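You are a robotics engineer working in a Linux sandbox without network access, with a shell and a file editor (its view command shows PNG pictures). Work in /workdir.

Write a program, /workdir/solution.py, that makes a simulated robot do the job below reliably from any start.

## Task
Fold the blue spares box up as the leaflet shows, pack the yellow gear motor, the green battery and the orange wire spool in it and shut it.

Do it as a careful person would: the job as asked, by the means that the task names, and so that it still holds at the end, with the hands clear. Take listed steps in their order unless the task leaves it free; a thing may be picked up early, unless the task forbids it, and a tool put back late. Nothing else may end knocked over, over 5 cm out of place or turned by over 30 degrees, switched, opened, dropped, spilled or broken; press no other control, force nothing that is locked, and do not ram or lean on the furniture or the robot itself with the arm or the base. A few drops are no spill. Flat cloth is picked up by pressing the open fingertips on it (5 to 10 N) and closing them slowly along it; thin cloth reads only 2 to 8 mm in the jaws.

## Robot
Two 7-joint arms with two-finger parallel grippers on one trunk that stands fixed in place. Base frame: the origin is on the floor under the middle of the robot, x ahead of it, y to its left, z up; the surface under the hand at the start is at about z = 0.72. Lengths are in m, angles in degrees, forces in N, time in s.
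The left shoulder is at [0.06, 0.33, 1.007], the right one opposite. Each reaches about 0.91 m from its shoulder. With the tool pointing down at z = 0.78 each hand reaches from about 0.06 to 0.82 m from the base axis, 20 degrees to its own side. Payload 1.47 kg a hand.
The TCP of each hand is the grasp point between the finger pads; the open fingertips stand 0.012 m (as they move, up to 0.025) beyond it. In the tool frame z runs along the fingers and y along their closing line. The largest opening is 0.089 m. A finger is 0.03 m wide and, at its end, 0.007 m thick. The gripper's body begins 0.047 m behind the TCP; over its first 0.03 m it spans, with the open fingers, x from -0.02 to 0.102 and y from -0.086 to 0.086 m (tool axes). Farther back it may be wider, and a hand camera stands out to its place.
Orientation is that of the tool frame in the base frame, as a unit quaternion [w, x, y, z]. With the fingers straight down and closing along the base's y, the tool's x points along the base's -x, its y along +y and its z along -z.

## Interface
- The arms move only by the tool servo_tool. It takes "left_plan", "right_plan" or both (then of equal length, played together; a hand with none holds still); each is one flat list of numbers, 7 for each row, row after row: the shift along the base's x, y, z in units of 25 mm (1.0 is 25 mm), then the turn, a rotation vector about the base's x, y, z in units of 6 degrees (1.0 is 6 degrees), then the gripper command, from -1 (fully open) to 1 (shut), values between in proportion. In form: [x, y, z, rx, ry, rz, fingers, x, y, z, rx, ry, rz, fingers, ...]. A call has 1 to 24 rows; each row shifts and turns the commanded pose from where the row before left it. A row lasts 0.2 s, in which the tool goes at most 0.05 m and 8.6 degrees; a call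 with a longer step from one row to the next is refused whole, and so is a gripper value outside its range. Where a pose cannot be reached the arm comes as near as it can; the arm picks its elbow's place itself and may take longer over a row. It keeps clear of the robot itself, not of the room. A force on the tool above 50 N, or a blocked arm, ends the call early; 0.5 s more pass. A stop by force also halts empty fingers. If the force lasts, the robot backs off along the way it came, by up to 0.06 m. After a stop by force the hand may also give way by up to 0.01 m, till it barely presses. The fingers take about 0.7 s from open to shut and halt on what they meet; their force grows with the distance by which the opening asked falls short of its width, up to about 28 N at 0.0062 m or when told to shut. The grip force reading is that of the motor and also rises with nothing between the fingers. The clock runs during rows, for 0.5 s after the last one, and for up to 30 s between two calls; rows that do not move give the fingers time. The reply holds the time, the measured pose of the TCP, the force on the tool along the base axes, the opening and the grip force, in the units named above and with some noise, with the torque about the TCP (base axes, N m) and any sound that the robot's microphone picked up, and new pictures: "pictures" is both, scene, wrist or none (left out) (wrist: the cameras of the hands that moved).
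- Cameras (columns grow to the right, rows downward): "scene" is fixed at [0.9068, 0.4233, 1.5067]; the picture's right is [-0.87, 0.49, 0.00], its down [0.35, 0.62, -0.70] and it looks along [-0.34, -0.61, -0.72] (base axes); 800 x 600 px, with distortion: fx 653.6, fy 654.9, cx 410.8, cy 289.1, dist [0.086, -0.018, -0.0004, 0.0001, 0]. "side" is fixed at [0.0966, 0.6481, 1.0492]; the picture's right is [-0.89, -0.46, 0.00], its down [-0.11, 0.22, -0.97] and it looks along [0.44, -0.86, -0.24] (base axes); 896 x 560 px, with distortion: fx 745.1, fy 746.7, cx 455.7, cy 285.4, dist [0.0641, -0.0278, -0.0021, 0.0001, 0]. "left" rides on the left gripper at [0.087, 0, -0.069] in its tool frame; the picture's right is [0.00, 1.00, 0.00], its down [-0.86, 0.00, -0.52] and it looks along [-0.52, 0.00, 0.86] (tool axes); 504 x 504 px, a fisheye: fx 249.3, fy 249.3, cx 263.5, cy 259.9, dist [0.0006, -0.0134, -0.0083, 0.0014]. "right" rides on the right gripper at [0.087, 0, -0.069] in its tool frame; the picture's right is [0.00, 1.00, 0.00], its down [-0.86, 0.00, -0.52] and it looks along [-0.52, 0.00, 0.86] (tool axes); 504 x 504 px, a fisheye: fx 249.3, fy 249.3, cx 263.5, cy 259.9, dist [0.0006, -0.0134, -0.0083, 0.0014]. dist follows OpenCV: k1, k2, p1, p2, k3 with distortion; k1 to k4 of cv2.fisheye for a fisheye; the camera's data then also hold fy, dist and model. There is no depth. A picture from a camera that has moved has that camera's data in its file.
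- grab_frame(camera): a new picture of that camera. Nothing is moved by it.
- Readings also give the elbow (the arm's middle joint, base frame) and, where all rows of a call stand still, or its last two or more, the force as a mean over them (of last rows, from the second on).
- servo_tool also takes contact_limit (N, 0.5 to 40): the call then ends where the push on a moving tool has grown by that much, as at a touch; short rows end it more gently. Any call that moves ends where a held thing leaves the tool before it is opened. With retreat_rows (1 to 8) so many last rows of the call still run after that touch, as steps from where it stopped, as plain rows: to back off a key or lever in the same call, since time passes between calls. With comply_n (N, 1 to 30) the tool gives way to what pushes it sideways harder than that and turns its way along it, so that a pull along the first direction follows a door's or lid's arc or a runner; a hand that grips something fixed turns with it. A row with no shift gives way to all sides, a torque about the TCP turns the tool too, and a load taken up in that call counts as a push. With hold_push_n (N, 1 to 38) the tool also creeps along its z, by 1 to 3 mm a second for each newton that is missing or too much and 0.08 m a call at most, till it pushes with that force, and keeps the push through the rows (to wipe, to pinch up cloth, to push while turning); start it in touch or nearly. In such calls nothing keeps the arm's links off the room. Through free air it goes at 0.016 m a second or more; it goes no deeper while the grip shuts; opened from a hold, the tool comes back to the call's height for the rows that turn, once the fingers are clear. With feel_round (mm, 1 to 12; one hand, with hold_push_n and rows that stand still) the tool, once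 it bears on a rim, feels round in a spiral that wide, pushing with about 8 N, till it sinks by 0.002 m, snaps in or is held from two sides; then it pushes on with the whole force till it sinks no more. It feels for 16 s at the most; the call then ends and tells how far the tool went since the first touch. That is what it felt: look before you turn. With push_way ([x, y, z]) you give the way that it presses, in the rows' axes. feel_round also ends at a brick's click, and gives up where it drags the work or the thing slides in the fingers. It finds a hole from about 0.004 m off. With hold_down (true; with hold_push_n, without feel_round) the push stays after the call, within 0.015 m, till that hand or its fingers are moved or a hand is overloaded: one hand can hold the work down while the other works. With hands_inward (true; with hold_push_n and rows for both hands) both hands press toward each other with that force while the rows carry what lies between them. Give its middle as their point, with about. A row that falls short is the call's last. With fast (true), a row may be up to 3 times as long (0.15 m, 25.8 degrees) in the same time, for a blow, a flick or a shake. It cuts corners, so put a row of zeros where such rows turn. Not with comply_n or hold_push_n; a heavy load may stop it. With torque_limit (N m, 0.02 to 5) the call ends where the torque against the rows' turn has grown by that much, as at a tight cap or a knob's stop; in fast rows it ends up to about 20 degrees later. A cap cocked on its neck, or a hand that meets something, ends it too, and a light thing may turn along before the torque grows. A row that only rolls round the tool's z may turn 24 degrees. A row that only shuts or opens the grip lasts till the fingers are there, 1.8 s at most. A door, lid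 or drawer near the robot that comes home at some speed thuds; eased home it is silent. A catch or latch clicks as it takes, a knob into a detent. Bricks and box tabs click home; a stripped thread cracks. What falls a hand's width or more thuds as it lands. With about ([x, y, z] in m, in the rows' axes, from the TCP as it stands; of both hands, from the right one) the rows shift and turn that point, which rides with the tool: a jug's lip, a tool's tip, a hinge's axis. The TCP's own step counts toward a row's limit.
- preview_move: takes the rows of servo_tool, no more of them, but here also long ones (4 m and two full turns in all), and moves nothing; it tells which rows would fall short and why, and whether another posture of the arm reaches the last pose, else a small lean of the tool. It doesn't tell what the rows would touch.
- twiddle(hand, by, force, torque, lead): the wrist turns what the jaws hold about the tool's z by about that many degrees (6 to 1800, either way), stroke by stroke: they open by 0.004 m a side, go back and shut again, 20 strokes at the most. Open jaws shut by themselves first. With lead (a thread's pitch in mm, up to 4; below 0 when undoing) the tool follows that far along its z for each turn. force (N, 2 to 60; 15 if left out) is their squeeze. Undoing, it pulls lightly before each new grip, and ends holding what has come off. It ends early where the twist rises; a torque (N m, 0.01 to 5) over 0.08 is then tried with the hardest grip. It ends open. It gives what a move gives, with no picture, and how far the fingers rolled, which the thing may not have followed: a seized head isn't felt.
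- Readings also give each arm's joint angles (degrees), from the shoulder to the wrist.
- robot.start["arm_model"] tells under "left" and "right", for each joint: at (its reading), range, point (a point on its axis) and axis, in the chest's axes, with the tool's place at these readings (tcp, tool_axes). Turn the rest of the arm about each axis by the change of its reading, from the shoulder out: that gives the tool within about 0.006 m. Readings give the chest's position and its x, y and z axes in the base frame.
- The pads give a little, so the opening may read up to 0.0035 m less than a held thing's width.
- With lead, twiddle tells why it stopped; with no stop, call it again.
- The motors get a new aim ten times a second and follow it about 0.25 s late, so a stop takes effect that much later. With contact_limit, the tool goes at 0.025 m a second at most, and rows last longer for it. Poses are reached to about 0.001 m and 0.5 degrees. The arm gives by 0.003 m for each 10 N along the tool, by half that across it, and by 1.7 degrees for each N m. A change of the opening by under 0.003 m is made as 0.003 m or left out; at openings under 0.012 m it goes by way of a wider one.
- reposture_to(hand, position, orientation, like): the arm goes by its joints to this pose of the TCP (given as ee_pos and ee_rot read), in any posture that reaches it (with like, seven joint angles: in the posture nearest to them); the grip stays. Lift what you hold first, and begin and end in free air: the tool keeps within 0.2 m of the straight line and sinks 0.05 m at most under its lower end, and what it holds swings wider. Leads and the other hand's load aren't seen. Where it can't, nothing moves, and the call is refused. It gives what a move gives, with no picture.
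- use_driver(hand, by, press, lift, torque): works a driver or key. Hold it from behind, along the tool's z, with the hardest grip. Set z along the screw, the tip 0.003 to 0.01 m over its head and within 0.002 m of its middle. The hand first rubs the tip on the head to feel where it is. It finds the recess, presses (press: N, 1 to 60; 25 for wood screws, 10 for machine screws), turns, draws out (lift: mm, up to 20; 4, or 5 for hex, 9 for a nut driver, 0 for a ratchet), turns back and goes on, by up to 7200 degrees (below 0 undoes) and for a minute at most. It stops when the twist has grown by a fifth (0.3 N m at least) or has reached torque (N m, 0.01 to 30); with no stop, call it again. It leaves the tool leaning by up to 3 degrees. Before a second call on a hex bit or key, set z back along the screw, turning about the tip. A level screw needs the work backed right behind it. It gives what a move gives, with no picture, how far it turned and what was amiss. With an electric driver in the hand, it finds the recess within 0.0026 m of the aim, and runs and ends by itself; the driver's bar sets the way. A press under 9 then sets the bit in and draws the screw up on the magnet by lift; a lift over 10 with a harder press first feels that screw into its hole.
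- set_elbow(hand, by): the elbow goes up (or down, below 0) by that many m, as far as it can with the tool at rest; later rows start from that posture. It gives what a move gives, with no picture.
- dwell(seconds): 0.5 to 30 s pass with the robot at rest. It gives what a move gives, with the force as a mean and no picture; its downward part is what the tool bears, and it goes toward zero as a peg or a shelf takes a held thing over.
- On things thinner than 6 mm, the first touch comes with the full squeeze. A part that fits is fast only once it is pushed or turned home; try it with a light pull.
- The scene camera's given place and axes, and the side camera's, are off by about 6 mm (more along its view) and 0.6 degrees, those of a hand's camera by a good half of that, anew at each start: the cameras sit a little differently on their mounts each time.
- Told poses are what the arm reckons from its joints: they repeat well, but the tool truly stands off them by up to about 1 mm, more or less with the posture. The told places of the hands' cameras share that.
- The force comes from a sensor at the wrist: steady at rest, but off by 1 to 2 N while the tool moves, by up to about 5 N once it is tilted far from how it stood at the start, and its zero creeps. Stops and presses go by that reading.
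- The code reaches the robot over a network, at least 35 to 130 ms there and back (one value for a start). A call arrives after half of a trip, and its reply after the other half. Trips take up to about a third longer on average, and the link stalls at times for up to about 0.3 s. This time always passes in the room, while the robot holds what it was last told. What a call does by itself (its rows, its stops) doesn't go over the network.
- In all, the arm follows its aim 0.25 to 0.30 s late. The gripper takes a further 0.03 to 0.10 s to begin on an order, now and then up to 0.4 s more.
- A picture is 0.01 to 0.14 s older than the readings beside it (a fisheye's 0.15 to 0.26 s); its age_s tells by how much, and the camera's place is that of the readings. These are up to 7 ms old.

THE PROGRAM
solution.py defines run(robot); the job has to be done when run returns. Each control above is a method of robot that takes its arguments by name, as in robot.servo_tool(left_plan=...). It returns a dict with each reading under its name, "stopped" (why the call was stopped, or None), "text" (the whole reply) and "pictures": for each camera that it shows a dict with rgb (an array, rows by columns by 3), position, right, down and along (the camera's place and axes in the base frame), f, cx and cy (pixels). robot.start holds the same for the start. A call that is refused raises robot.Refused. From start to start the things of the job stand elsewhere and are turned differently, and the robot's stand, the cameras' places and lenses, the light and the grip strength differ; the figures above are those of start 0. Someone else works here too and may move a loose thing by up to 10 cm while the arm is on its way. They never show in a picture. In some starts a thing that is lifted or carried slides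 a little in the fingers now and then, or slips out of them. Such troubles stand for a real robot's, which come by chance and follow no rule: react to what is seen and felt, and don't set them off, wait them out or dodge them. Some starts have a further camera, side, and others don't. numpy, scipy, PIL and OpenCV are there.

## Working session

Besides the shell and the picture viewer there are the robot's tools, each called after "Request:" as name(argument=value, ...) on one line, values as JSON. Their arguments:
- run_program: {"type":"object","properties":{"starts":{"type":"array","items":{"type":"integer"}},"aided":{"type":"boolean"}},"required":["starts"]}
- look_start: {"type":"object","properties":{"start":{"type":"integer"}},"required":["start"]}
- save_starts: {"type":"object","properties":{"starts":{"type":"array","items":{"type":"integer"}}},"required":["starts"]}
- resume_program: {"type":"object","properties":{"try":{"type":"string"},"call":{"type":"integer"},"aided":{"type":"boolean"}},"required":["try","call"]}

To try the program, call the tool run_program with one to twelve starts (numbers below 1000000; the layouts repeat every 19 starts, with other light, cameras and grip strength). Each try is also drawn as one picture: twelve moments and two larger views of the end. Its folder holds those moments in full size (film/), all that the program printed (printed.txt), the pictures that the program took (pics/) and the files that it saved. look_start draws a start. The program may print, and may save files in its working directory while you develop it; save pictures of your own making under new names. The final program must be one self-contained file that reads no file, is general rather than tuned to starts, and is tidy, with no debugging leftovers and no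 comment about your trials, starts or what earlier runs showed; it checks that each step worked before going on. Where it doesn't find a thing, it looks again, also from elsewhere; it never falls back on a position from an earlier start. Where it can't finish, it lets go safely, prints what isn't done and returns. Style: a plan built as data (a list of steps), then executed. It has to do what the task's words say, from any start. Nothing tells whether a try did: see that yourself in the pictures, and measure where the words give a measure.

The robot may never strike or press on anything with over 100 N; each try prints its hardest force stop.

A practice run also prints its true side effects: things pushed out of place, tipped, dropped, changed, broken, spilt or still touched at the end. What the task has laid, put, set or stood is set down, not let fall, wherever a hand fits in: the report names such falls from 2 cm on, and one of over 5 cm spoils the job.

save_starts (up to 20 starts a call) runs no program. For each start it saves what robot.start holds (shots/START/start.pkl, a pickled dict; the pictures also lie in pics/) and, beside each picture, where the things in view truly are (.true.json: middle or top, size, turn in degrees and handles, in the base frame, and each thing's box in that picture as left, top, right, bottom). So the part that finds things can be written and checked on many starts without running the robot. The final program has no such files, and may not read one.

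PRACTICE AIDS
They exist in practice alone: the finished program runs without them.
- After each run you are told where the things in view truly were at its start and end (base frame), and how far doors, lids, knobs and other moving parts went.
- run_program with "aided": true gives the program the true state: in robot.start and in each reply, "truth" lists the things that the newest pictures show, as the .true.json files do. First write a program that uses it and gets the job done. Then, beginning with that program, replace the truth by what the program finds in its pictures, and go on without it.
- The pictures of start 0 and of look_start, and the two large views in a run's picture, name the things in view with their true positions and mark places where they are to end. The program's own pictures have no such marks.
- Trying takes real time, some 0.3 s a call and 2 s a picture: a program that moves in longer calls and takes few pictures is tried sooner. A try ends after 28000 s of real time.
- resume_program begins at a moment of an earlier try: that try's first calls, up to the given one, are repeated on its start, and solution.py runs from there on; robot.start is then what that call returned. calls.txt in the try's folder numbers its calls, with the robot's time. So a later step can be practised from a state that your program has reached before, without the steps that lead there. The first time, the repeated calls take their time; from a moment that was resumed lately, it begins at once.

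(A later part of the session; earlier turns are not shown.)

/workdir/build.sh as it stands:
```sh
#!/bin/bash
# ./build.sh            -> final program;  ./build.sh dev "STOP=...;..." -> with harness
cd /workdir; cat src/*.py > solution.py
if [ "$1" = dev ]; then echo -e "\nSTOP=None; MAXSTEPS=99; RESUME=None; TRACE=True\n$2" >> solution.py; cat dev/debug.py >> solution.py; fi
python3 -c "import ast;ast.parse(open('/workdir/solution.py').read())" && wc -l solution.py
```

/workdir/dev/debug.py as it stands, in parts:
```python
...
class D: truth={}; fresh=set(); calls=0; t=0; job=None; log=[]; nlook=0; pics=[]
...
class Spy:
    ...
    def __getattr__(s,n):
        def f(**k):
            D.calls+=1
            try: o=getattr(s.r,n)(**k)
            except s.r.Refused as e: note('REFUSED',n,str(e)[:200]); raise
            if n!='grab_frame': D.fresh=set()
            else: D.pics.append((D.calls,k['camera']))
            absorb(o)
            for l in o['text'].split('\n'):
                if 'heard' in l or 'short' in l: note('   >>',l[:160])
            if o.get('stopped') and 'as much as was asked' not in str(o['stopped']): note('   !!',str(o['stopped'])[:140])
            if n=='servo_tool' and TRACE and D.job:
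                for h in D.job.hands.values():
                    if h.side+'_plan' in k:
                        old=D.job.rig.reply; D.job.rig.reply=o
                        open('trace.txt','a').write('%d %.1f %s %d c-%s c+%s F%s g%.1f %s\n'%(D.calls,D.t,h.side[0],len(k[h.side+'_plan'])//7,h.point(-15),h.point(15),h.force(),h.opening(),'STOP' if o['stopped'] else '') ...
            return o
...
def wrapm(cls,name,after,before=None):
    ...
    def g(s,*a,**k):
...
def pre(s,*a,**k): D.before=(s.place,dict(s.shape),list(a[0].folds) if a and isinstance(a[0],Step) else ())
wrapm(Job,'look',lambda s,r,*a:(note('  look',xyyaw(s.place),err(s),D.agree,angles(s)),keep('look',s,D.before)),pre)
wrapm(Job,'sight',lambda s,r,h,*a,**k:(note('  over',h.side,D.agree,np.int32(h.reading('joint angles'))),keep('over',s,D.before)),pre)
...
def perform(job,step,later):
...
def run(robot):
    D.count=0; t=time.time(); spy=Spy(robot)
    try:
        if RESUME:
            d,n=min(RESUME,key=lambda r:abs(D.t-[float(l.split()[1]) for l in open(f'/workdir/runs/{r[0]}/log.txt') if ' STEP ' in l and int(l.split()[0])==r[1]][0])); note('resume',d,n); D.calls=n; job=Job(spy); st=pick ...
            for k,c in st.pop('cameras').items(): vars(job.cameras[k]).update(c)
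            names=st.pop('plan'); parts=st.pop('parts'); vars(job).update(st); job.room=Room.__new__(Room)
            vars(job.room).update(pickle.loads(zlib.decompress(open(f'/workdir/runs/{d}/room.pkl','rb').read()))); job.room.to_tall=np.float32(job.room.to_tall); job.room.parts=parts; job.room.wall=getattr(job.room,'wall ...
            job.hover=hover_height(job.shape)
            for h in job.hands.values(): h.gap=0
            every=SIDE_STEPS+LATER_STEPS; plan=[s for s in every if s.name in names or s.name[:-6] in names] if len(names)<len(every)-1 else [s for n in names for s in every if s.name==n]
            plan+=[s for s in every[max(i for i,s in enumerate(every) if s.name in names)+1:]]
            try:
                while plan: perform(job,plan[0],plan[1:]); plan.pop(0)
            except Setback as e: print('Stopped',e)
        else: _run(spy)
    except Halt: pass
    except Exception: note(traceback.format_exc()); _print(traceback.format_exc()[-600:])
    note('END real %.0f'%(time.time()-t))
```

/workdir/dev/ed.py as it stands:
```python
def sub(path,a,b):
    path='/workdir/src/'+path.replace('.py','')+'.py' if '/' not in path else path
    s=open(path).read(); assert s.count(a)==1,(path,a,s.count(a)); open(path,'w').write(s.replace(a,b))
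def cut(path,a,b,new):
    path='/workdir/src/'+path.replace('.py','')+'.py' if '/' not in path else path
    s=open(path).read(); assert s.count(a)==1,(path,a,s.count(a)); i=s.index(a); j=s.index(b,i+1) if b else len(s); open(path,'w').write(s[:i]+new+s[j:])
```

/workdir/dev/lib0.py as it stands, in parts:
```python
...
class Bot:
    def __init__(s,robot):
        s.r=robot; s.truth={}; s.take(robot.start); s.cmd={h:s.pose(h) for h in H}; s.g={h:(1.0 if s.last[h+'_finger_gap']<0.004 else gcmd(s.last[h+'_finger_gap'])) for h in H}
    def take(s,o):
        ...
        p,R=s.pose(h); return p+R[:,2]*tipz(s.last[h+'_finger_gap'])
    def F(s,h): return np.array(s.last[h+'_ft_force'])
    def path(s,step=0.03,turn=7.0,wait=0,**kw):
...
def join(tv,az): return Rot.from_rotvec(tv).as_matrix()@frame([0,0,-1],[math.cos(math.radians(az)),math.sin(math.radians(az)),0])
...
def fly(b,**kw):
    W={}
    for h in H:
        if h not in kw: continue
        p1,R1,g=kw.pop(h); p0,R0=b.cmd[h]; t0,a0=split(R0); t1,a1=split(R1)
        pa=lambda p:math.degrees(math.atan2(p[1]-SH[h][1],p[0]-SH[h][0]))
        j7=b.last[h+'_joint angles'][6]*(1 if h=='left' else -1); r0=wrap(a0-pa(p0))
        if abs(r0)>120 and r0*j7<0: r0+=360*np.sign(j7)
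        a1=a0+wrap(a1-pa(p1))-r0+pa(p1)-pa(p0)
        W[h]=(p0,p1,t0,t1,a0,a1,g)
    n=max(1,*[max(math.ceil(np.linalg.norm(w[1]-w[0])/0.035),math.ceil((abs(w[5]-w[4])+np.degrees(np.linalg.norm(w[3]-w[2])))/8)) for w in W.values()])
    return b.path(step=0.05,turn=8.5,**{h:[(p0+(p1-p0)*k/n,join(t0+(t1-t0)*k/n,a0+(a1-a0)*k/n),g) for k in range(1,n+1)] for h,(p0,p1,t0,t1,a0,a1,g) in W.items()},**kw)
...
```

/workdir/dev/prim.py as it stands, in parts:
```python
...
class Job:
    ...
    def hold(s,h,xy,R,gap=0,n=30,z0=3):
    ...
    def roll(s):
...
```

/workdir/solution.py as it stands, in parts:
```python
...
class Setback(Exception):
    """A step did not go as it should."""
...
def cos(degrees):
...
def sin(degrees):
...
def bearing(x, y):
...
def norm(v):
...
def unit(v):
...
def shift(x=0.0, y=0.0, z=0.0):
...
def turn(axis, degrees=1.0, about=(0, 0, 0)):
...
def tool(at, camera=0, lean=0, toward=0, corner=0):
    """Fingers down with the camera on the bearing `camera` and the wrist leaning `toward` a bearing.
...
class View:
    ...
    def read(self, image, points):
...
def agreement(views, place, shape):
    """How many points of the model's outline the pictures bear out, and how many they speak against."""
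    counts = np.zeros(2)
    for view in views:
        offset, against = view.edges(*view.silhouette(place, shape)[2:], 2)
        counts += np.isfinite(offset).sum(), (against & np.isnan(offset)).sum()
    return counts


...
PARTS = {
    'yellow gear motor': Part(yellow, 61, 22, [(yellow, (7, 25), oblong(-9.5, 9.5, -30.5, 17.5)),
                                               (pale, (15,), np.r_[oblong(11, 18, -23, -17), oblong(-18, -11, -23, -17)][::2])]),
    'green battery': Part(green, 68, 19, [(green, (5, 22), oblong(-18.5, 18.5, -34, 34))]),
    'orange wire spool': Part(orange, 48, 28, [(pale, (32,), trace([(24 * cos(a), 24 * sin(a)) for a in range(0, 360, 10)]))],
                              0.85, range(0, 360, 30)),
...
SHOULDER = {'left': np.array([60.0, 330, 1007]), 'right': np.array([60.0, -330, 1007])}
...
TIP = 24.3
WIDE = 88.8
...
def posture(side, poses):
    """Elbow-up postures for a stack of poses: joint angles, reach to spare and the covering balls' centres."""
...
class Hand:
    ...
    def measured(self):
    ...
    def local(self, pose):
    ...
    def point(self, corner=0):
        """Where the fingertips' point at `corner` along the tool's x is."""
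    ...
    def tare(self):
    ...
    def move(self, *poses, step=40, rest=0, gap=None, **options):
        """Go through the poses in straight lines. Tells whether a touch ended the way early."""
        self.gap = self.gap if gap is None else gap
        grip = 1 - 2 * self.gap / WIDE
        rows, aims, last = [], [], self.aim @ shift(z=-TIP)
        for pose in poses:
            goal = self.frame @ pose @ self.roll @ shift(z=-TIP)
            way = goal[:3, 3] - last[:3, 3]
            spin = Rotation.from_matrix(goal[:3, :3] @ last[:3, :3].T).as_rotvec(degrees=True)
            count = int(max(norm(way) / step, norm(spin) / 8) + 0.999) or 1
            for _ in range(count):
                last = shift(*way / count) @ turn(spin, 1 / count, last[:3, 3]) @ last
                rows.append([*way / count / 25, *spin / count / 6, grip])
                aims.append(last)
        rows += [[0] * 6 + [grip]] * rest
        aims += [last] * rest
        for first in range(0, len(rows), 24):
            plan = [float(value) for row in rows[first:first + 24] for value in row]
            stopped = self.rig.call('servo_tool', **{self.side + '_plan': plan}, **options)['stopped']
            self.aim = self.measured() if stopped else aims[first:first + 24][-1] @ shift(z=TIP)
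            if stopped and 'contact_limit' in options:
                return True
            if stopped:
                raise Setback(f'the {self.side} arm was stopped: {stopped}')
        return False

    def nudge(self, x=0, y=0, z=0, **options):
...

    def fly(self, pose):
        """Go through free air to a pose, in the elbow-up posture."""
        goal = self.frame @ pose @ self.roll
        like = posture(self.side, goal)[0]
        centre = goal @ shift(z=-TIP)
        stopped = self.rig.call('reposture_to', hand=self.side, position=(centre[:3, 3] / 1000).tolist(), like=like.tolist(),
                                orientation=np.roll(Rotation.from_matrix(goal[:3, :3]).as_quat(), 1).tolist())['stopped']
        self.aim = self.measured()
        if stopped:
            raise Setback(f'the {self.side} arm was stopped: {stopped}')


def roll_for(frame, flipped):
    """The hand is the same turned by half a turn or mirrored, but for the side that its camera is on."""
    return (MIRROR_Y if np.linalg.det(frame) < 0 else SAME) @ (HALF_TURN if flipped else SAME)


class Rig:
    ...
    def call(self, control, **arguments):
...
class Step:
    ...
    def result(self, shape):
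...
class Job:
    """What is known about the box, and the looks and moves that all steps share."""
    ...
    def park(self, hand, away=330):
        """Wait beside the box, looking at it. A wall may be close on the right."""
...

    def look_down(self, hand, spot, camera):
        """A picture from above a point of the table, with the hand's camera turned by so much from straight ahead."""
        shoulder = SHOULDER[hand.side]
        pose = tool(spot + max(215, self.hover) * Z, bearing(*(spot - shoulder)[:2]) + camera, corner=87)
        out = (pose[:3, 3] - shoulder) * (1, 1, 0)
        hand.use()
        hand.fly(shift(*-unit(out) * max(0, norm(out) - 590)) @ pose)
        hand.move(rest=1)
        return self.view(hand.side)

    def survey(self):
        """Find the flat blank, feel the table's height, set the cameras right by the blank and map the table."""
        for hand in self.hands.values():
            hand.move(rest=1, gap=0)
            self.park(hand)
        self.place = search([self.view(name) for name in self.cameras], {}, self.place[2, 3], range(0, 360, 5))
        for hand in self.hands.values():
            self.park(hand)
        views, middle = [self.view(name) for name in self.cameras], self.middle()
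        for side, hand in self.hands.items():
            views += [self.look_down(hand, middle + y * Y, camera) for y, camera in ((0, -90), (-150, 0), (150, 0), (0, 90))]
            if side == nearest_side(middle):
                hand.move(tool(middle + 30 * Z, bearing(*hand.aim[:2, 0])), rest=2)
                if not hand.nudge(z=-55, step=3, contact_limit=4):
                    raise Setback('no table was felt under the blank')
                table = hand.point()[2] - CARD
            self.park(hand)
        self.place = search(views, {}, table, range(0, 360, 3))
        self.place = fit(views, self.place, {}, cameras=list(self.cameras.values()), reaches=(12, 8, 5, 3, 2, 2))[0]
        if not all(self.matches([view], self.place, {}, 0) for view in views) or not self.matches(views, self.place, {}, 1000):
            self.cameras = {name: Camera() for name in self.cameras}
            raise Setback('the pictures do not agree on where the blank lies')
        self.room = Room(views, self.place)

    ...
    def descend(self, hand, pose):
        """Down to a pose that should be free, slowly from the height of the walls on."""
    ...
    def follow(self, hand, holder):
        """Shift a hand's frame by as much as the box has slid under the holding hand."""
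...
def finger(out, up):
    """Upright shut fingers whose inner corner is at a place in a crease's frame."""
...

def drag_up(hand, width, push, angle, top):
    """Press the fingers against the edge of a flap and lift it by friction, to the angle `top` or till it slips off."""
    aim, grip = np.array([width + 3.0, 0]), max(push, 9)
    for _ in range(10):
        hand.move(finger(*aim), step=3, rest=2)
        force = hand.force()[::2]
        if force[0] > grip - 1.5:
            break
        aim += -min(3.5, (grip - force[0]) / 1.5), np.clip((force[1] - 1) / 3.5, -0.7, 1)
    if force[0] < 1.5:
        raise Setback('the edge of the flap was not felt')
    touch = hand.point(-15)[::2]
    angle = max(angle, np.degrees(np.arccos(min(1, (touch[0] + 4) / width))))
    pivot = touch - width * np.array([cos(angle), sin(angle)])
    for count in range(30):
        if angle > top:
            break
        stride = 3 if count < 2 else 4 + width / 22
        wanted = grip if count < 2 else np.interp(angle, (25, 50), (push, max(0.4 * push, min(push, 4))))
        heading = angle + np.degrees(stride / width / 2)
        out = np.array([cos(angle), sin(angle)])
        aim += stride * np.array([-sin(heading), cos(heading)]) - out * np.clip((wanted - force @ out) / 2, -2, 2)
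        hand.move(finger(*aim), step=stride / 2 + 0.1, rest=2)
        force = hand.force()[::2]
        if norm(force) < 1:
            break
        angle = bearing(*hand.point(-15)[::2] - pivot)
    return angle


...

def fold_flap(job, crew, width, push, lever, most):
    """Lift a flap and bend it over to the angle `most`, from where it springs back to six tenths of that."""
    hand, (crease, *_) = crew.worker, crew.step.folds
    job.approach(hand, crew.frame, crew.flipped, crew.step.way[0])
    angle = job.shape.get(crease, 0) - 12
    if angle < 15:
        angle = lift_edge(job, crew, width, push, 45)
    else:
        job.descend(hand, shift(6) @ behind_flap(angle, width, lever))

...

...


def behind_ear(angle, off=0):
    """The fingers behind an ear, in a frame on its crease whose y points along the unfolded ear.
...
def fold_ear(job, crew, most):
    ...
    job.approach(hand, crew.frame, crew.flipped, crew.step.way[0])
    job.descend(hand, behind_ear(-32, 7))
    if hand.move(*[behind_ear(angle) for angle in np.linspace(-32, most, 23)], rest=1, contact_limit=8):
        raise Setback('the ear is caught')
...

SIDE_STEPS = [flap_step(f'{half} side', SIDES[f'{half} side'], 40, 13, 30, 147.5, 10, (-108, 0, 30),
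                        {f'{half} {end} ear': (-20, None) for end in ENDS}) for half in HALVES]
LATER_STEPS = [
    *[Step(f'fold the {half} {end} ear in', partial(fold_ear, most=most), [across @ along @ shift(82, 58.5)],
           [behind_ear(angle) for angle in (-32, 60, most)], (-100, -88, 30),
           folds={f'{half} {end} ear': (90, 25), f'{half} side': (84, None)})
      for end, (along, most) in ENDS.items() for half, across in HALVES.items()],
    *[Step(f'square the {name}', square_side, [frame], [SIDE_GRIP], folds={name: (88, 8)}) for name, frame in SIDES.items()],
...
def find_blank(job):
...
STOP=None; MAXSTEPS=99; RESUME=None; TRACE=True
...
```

```bash
cd /workdir && tail -8 runs/056_start30/log.txt | cut -c1-250; tail -5 runs/056_start30/trace.txt; tail -4 runs/056_start30/calls.txt; for s in 24 27; do echo; grep -n 'survey\|crew' runs/056_start$s/log.txt | cut -c1-150; awk '$1>=57' runs/056_start$s/trace.txt | cut -d' ' -f1,3- | sed 's/c+\[[^]]*\]//; s/g0.0//' | head -30; done
```

```text
  41    55 survey [479.7 -27.9 720.  -15.7] err[-1.3  0.6  0.   0.2] [2699    0] edge 245.0 wall -640.0
  41    55 STEP fold the right side
  44    62   over left [238   0] [ 51  17   1 118 -42  48  22]
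  51    73   crew right   merit [1.] [ 0.4  0.4 -0.9]  hold F [ 1.  -0.2 29.7]
  89   137 REFUSED reposture_to it found no way there; nothing moved
  89   137 PRINT Stopped because reposture_to was refused: it found no way there; nothing moved. Not done: fold the right side; fold the left side; fold the right front ear in; fold the left front ear in; fold the right back ear in; fold the left bac
  89   137 END real 243
83 121.4 r 3 c-[-23.3  -0.1  18.5] c+[ 6.6 -0.2 19.4] F[ 2.7 -5.7 16.6] g0.0 
85 132.5 r 15 c-[12.4  0.6 30.5] c+[42.4  0.5 31.2] F[-0.2  0.2  0.1] g0.0 
86 134.0 r 4 c-[567.6 -52.5 829.1] c+[596.4 -60.6 829.7] F[-0.2  0.6  0.3] g0.0 
87 135.0 l 2 c-[446.2  -8.1 724.2] c+[460.8 -34.2 724.5] F[-4.3  1.6  9.2] g0.0 
88 136.6 l 5 c-[447.7  -6.9 825.1] c+[462.4 -33.1 825.3] F[-0.4  0.1 -0.1] g0.0 
85 132.5 s servo_tool
86 134.0 s servo_tool
87 135.0 s servo_tool
88 136.6 s servo_tool

1:  41    53 survey [ 508.7  158.6  720.  -106.9] err[ 1.3  0.7  0.  -0. ] [2527   20] edge 345.0 wall -640.0
4:  51    70   crew left  mirror merit [1.] [ 0.4 -0.4 -0.9]  hold F [-0.4 -0.4 29.2]
57 l 6 c-[48.  -0.8 -0. ]  F[0.1 0.1 0. ]  STOP
58 l 4 c-[43.4  0.5 -0.1]  F[ 2.2 -0.   0.3]  
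59 l 4 c-[43.3  0.5 -0. ]  F[ 6.4 -0.5  0.9]  
60 l 4 c-[43.2  0.5  0. ]  F[10.7 -0.8  0.7]  
61 l 3 c-[43.2  0.6 -0. ]  F[12.4 -0.2  0.2]  
62 l 4 c-[43.   0.3  2.6]  F[12.4 -0.  -0.4]  
63 l 4 c-[42.5  0.3  5.9]  F[12.8  0.9 -0.8]  
64 l 4 c-[41.   0.3 11. ]  F[13.3  0.2 -1. ]  
65 l 4 c-[38.5  0.6 18.3]  F[12.9 -0.7  1.2]  
66 l 4 c-[47.6  0.   1.4]  F[0.1 0.3 0.2]  
67 l 4 c-[43.3  0.3  0.2]  F[1.6 0.1 0.7]  
68 l 4 c-[43.   0.3  0.3]  F[ 5.9 -0.1  1.1]  
69 l 4 c-[42.9  0.3  0.2]  F[10.2 -0.4  1.1]  
70 l 3 c-[43.   0.4  0.4]  F[11.9 -0.1  1. ]  
71 l 4 c-[42.   0.5  3.9]  F[13.1 -0.2  1.2]  
72 l 4 c-[41.5  0.6  6.7]  F[13.1 -0.6  1.3]  
73 l 4 c-[39.4  0.6 12.5]  F[13.5 -0.5  1.9]  
74 l 4 c-[36.4  0.5 17.9]  F[12.9 -1.2  3.2]  
75 l 4 c-[31.7  0.5 24.1]  F[10.8 -1.3  4.3]  
76 l 16 c-[-21.1   1.2  21.9]  F[ 7.1 -4.1  9.4]  
77 l 4 c-[-22.4   1.2  19.7]  F[ 8.1 -4.2 11.9]  
78 l 3 c-[-23.6   1.2  18.3]  F[ 8.1 -5.1 13.9]  
80 l 14 c-[11.8  0.5 29.9]  F[0.2 0.  0.1]  
81 l 4 c-[536.6 246.2 829.1]  F[0.3 0.4 0.2]  
82 r 2 c-[489.8 125.5 724.1]  F[-3.6 -5.1 14.5]  
83 r 5 c-[488.  125.3 821. ]  F[-0.1  0.1 -0.2]  
85 r 2 c-[487.9 125.6 830.1]  F[ 0.1  0.1 -0.4]  

1:  41    51 survey [363.1  37.5 720.  -92.3] err[ 0.3  0.3  0.  -0.3] [2356   11] edge 195.0 wall -640.0
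4:  51    70   crew left  mirror merit [0.5] [ 0.  -0.5 -0.9]  hold F [ 0.4 -0.7 28.7]
57 l 6 c-[47.9 -0.6  0.3]  F[-0.1  0.1 -0. ]  STOP
58 l 4 c-[42.6  0.8 -0. ]  F[-0.  -0.  -0.1]  
59 l 4 c-[40.9  0.9 -0.1]  F[ 3.6 -0.2  3. ]  
60 l 4 c-[40.7  0.9 -0.1]  F[9.2 0.9 2.1]  
61 l 3 c-[40.3  0.6 -0.3]  F[14.2  2.1  2.9]  
62 l 4 c-[40.   0.5  1.7]  F[11.3  2.5 -0.5]  
63 l 4 c-[39.7  0.6  4.7]  F[12.8  1.9 -1. ]  
64 l 4 c-[38.3  0.3  9.3]  F[12.8  1.8 -1.2]  
65 l 4 c-[36.2  0.2 16.1]  F[14.5  1.4  1.1]  
66 l 4 c-[33.3  0.3 21.5]  F[13.6 -0.   3. ]  
67 l 4 c-[48.1  0.4  0.6]  F[-0.2  0.2 -0. ]  
68 l 4 c-[43.5  0.8 -0.3]  F[ 0.9 -0.8  2. ]  
69 l 4 c-[40.6  1.2 -0.1]  F[ 2.8 -0.7  2.1]  
70 l 4 c-[40.4  1.1 -0.1]  F[9.5 0.7 1.9]  
71 l 3 c-[40.3  1.3 -0.3]  F[12.7  1.6  2.3]  
72 l 4 c-[39.9  1.1  2.5]  F[13.3  1.3  1.8]  
73 l 4 c-[38.7  1.   5.9]  F[12.9  1.   2.3]  
74 l 4 c-[36.6  1.2 11.4]  F[12.4  1.2  2.5]  
75 l 4 c-[33.3  0.9 16.8]  F[12.6  0.8  3.8]  
76 l 4 c-[28.2  0.9 22.6]  F[8.4 0.9 3.2]  
77 l 15 c-[-22.5   1.2  20.8]  F[ 6.7 -1.8  9.8]  
78 l 3 c-[-24.2   1.1  19.1]  F[ 7.8 -2.8 12.1]  
80 l 13 c-[11.9  0.5 29.5]  F[ 0.   0.3 -0.2]  
81 l 4 c-[367.  129.4 829.9]  F[-0.   0.  -0.5]  
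82 r 2 c-[363.1  24.9 724.7]  F[-0.7 -2.2  4.9]  
83 r 5 c-[362.7  25.2 828. ]  F[ 0.1 -0.2 -0. ]  
```

```bash
cd /workdir && cat > /tmp/e3.py <<'E'
exec(open('/workdir/dev/ed.py').read())
sub('/workdir/dev/debug.py',"wrapm(Job,'look',lambda s,r,*a:","wrapm(Job,'look',lambda s,r,*a,**k:")
cut('g_folding','def drag_up(','def fold_flap(','''def press_on_edge(hand, width, grip):
    """Slide the fingers inward along the table till they press on the edge of a flap with the force `grip`."""
    aim = np.array([width + 3.0, 0])
    for _ in range(10):
        hand.move(finger(*aim), step=3, rest=2)
        push, _, load = hand.force()
        if push > grip - 1.5:
            break
        aim += -min(3.5, (grip - push) / 1.5), np.clip((load - 1) / 3.5, -0.7, 1)
    if push < 1.5:
        raise Setback('the edge of the flap was not felt')


def drag_up(hand, width, push, angle, top):
    """Lift the pressed edge by friction from one angle to another, or till it slips off. Tells the angle reached."""
    touch, force = hand.point(-15)[::2], hand.force()[::2]
    angle = max(angle, np.degrees(np.arccos(min(1, (touch[0] + 3) / width))))
    pivot = touch - width * np.array([cos(angle), sin(angle)])
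    for count in range(30):
        if angle > top:
            break
        stride = 3 if count < 2 else 4 + width / 22
        wanted = max(push, 9) if count < 2 else np.interp(angle, (25, 50), (push, max(0.4 * push, min(push, 4))))
        heading = angle + np.degrees(stride / width / 2)
        out = np.array([cos(angle), sin(angle)])
        x, z = stride * np.array([-sin(heading), cos(heading)]) - out * np.clip((wanted - force @ out) / 2, -2, 2)
        hand.nudge(x, 0, z, step=stride / 2 + 0.1, rest=2)
        force = hand.force()[::2]
        if norm(force) < 1:
            break
        angle = bearing(*hand.point(-15)[::2] - pivot)
    return angle


def lift_edge(job, crew, width, push, top):
    """Raise a flap that lies on the table. A low first lift leaves its edge in the air, where the next gets a safer hold.

    The hand's frame is set right by where the table and the flat flap's edge are felt.
    """
    hand, reached = crew.worker, 0
    job.descend(hand, finger(width + 8, 6))
    hand.move(rest=2)
    hand.tare()
    if not hand.move(finger(width + 8, -6), step=2, contact_limit=4):
        raise Setback('no table was felt beside the flap')
    hand.frame = hand.frame @ shift(z=hand.point(-15)[2])
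    for count in range(4):
        press_on_edge(hand, width, max(push, 9))
        job.follow(hand, crew.helper)
        if count == 0 and all(job.shape.get(name, 0) < 10 for name in crew.step.folds):
            hand.frame = hand.frame @ shift(np.clip(hand.point(-15)[0] - width - 0.3, -4, 4))
        reached = max(reached, drag_up(hand, width, push, 0.3 * reached, top if reached > 20 else 0.6 * top))
        job.follow(hand, crew.helper)
        if reached > top:
            return reached
        hand.move(finger(width + 8, hand.point(-15)[2]), finger(width + 8, 1), step=12)
    raise Setback('the fingers slip off the edge of the flap')


''')
sub('i_plan',"40, 13, 30, 147.5, 10,","40, 13, 30, 151, 11,")
sub('g_folding',"behind_ear(-32, 7)","behind_ear(-38, 7)")
sub('g_folding',"np.linspace(-32, most, 23)","np.linspace(-38, most, 23)")
sub('i_plan',"(-32, 60, most)","(-38, 60, most)")
cut('d_arms','    def fly(self, pose):','''

def roll_for''','''    def swing(self, goal):
        centre = goal @ shift(z=-TIP)
        stopped = self.rig.call('reposture_to', hand=self.side, position=(centre[:3, 3] / 1000).tolist(),
                                orientation=np.roll(Rotation.from_matrix(goal[:3, :3]).as_quat(), 1).tolist(),
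                                like=posture(self.side, goal)[0].tolist())['stopped']
        self.aim = self.measured()
        if stopped:
            raise Setback(f'the {self.side} arm was stopped: {stopped}')

    def fly(self, pose):
        """Go through free air to a pose, in the elbow-up posture; if there is no way, from higher up and nearer the shoulder."""
        goal = self.frame @ pose @ self.roll
        try:
            self.swing(goal)
        except Setback:
            home = 70 * unit((SHOULDER[self.side] + 250 * X - self.aim[:3, 3]) * (1, 1, 0))
            self.move(self.local(shift(*home[:2], np.clip(980 - self.aim[2, 3], 0, 70)) @ self.aim), step=25)
            self.swing(goal)
''')
sub('f_job','''    def look_down(self, hand, spot, camera):''','''    def park_both(self, away=330):
        """One arm may have to wait till the other is out of its way."""
        for hand in 2 * list(self.hands.values()):
            with suppress(Setback):
                self.park(hand, away)

    def look_down(self, hand, spot, camera):''')
sub('f_job','''            hand.move(rest=1, gap=0)
            self.park(hand)
''','''            hand.move(rest=1, gap=0)
        self.park_both()
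''')
sub('f_job','''        for hand in self.hands.values():
            self.park(hand)
        views, middle''','''        self.park_both()
        views, middle''')
sub('f_job','''            for hand in self.hands.values():
                self.park(hand, away)
''','''            self.park_both(away)
''')
E
python3 /tmp/e3.py && cat > dev/smoke.py <<'E'
"""Run the built dev solution.py against a fake robot with random readings, to catch Python errors."""
import os,sys,random,pickle,zlib,collections,traceback,glob
os.makedirs('/tmp/smoke',exist_ok=True); os.chdir('/tmp/smoke'); [os.remove(f) for f in glob.glob('*')]
exec(compile(open('/workdir/solution.py').read(),'solution.py','exec'))
rng=np.random.default_rng(int(sys.argv[1]) if len(sys.argv)>1 else 0)
class Fake:
    class Refused(Exception): pass
    def __init__(s):
        s.p={k:tool((400,y,950))@shift(z=-TIP) for k,y in (('left',300),('right',-300))}; s.g={'left':0,'right':0}; s.t=0; s.start=s.reply()
    def reply(s,stopped=None):
        o={'stopped':stopped,'text':'heard: click' if rng.random()<.03 else '','time_s':s.t}
        for k,p in s.p.items():
            o[k+'_ee_pos']=p[:3,3]/1000; o[k+'_ee_rot']=np.roll(Rotation.from_matrix(p[:3,:3]).as_quat(),1); o[k+'_ft_force']=rng.normal(0,8,3)
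            o[k+'_finger_gap']=(max(s.g[k],getattr(s,'w',0) if rng.random()<.9 else 0))/1000; o[k+'_joint angles']=np.zeros(7)
        return o
    def servo_tool(s,**k):
        stop='contact_limit' in k and rng.random()<(.9 if k['contact_limit']<=4 else .1)
        for side in s.p:
            if side+'_plan' in k:
                R=np.reshape(k[side+'_plan'],(-1,7)); assert 1<=len(R)<=24 and np.isfinite(R).all() and abs(R[:,6]).max()<=1,R
                assert norm(R[:,:3]).max()<=2 and norm(R[:,3:6]).max()*6<=8.6,R
                for r in R: s.p[side]=shift(*r[:3]*25)@turn(r[3:6]*6,1,s.p[side][:3,3])@s.p[side]; s.g[side]=(1-r[6])/2*WIDE
        return s.reply('as much as was asked' if stop else 'blocked' if rng.random()<.004 else None)
    def reposture_to(s,hand,position,orientation,like):
        if rng.random()<.03: raise s.Refused('no way')
        p=shift(*np.array(position)*1000); p[:3,:3]=Rotation.from_quat(np.roll(orientation,-1)).as_matrix(); s.p[hand]=p; return s.reply()
    def dwell(s,seconds): assert .5<=seconds<=30; return s.reply()
    def grab_frame(s,camera): return {'pictures':{camera:None},'text':''}
class View:
    def __init__(s,*a): pass
    def overlap(s,*a): return rng.random()*100
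fit=lambda v,p,s,*a,**k:(p,s); search=lambda *a:D.job.place; _agreement=lambda *a:np.array([2000.,0]); spot_part=lambda *a:np.array([500,-200,720.]) if rng.random()<.7 else None
_find_part=lambda v,part,near,*a:shift(*near) if rng.random()<.85 else None
_ps=_plan_slide; _plan_slide=lambda *a:_ps(*a) if rng.random()<.05 else None
d='/workdir/runs/055_start14'; room=Room.__new__(Room); vars(room).update(pickle.loads(zlib.decompress(open(d+'/room.pkl','rb').read()))); room.to_tall=np.float32(room.to_tall)
Room=lambda *a:room; _print=lambda *a:C.update([' '.join(map(str,a))[:70]]); C=collections.Counter()
fake=Fake(); D.count=0; job=Job(Spy(fake)); job.place=shift(450,100,720)
try: find_blank(job)
except Setback: job.room=room
plan=SIDE_STEPS+LATER_STEPS; STOP=None; MAXSTEPS=999; shape={}
for i,step in enumerate(plan):
    for rep in range(2):
        job.shape=dict(shape); job.place=shift(450,100,720); fake.w=PARTS[step.part].length if step.part else 0
        try: perform(job,step,plan[i+1:])
        except Setback as e: pass
    shape=step.result(shape)
sys.stdout.write('ok %d calls, %d kinds of trouble\n'%(D.calls,len(C)))
E
./build.sh dev "" && for i in 0 1 2; do python3 dev/smoke.py $i 2>&1 | tail -5; done
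```

```text
1580 solution.py
ok 1972 calls, 25 kinds of trouble
ok 2156 calls, 35 kinds of trouble
ok 2042 calls, 30 kinds of trouble
```

```bash
cd /workdir && wc -l src/*.py && ls runs | tail -20
```

```text
   84 src/a_geometry.py
   79 src/b_blank.py
  284 src/c_vision.py
  163 src/d_arms.py
  137 src/e_choosing.py
  219 src/f_job.py
  267 src/g_folding.py
  147 src/h_packing.py
   88 src/i_plan.py
 1468 total
055_start15
055_start16
055_start17
055_start3
055_start4
055_start6
055_start7
055_start9
056_start19
056_start20
056_start21
056_start22
056_start23
056_start24
056_start25
056_start26
056_start27
056_start28
056_start29
056_start30
```

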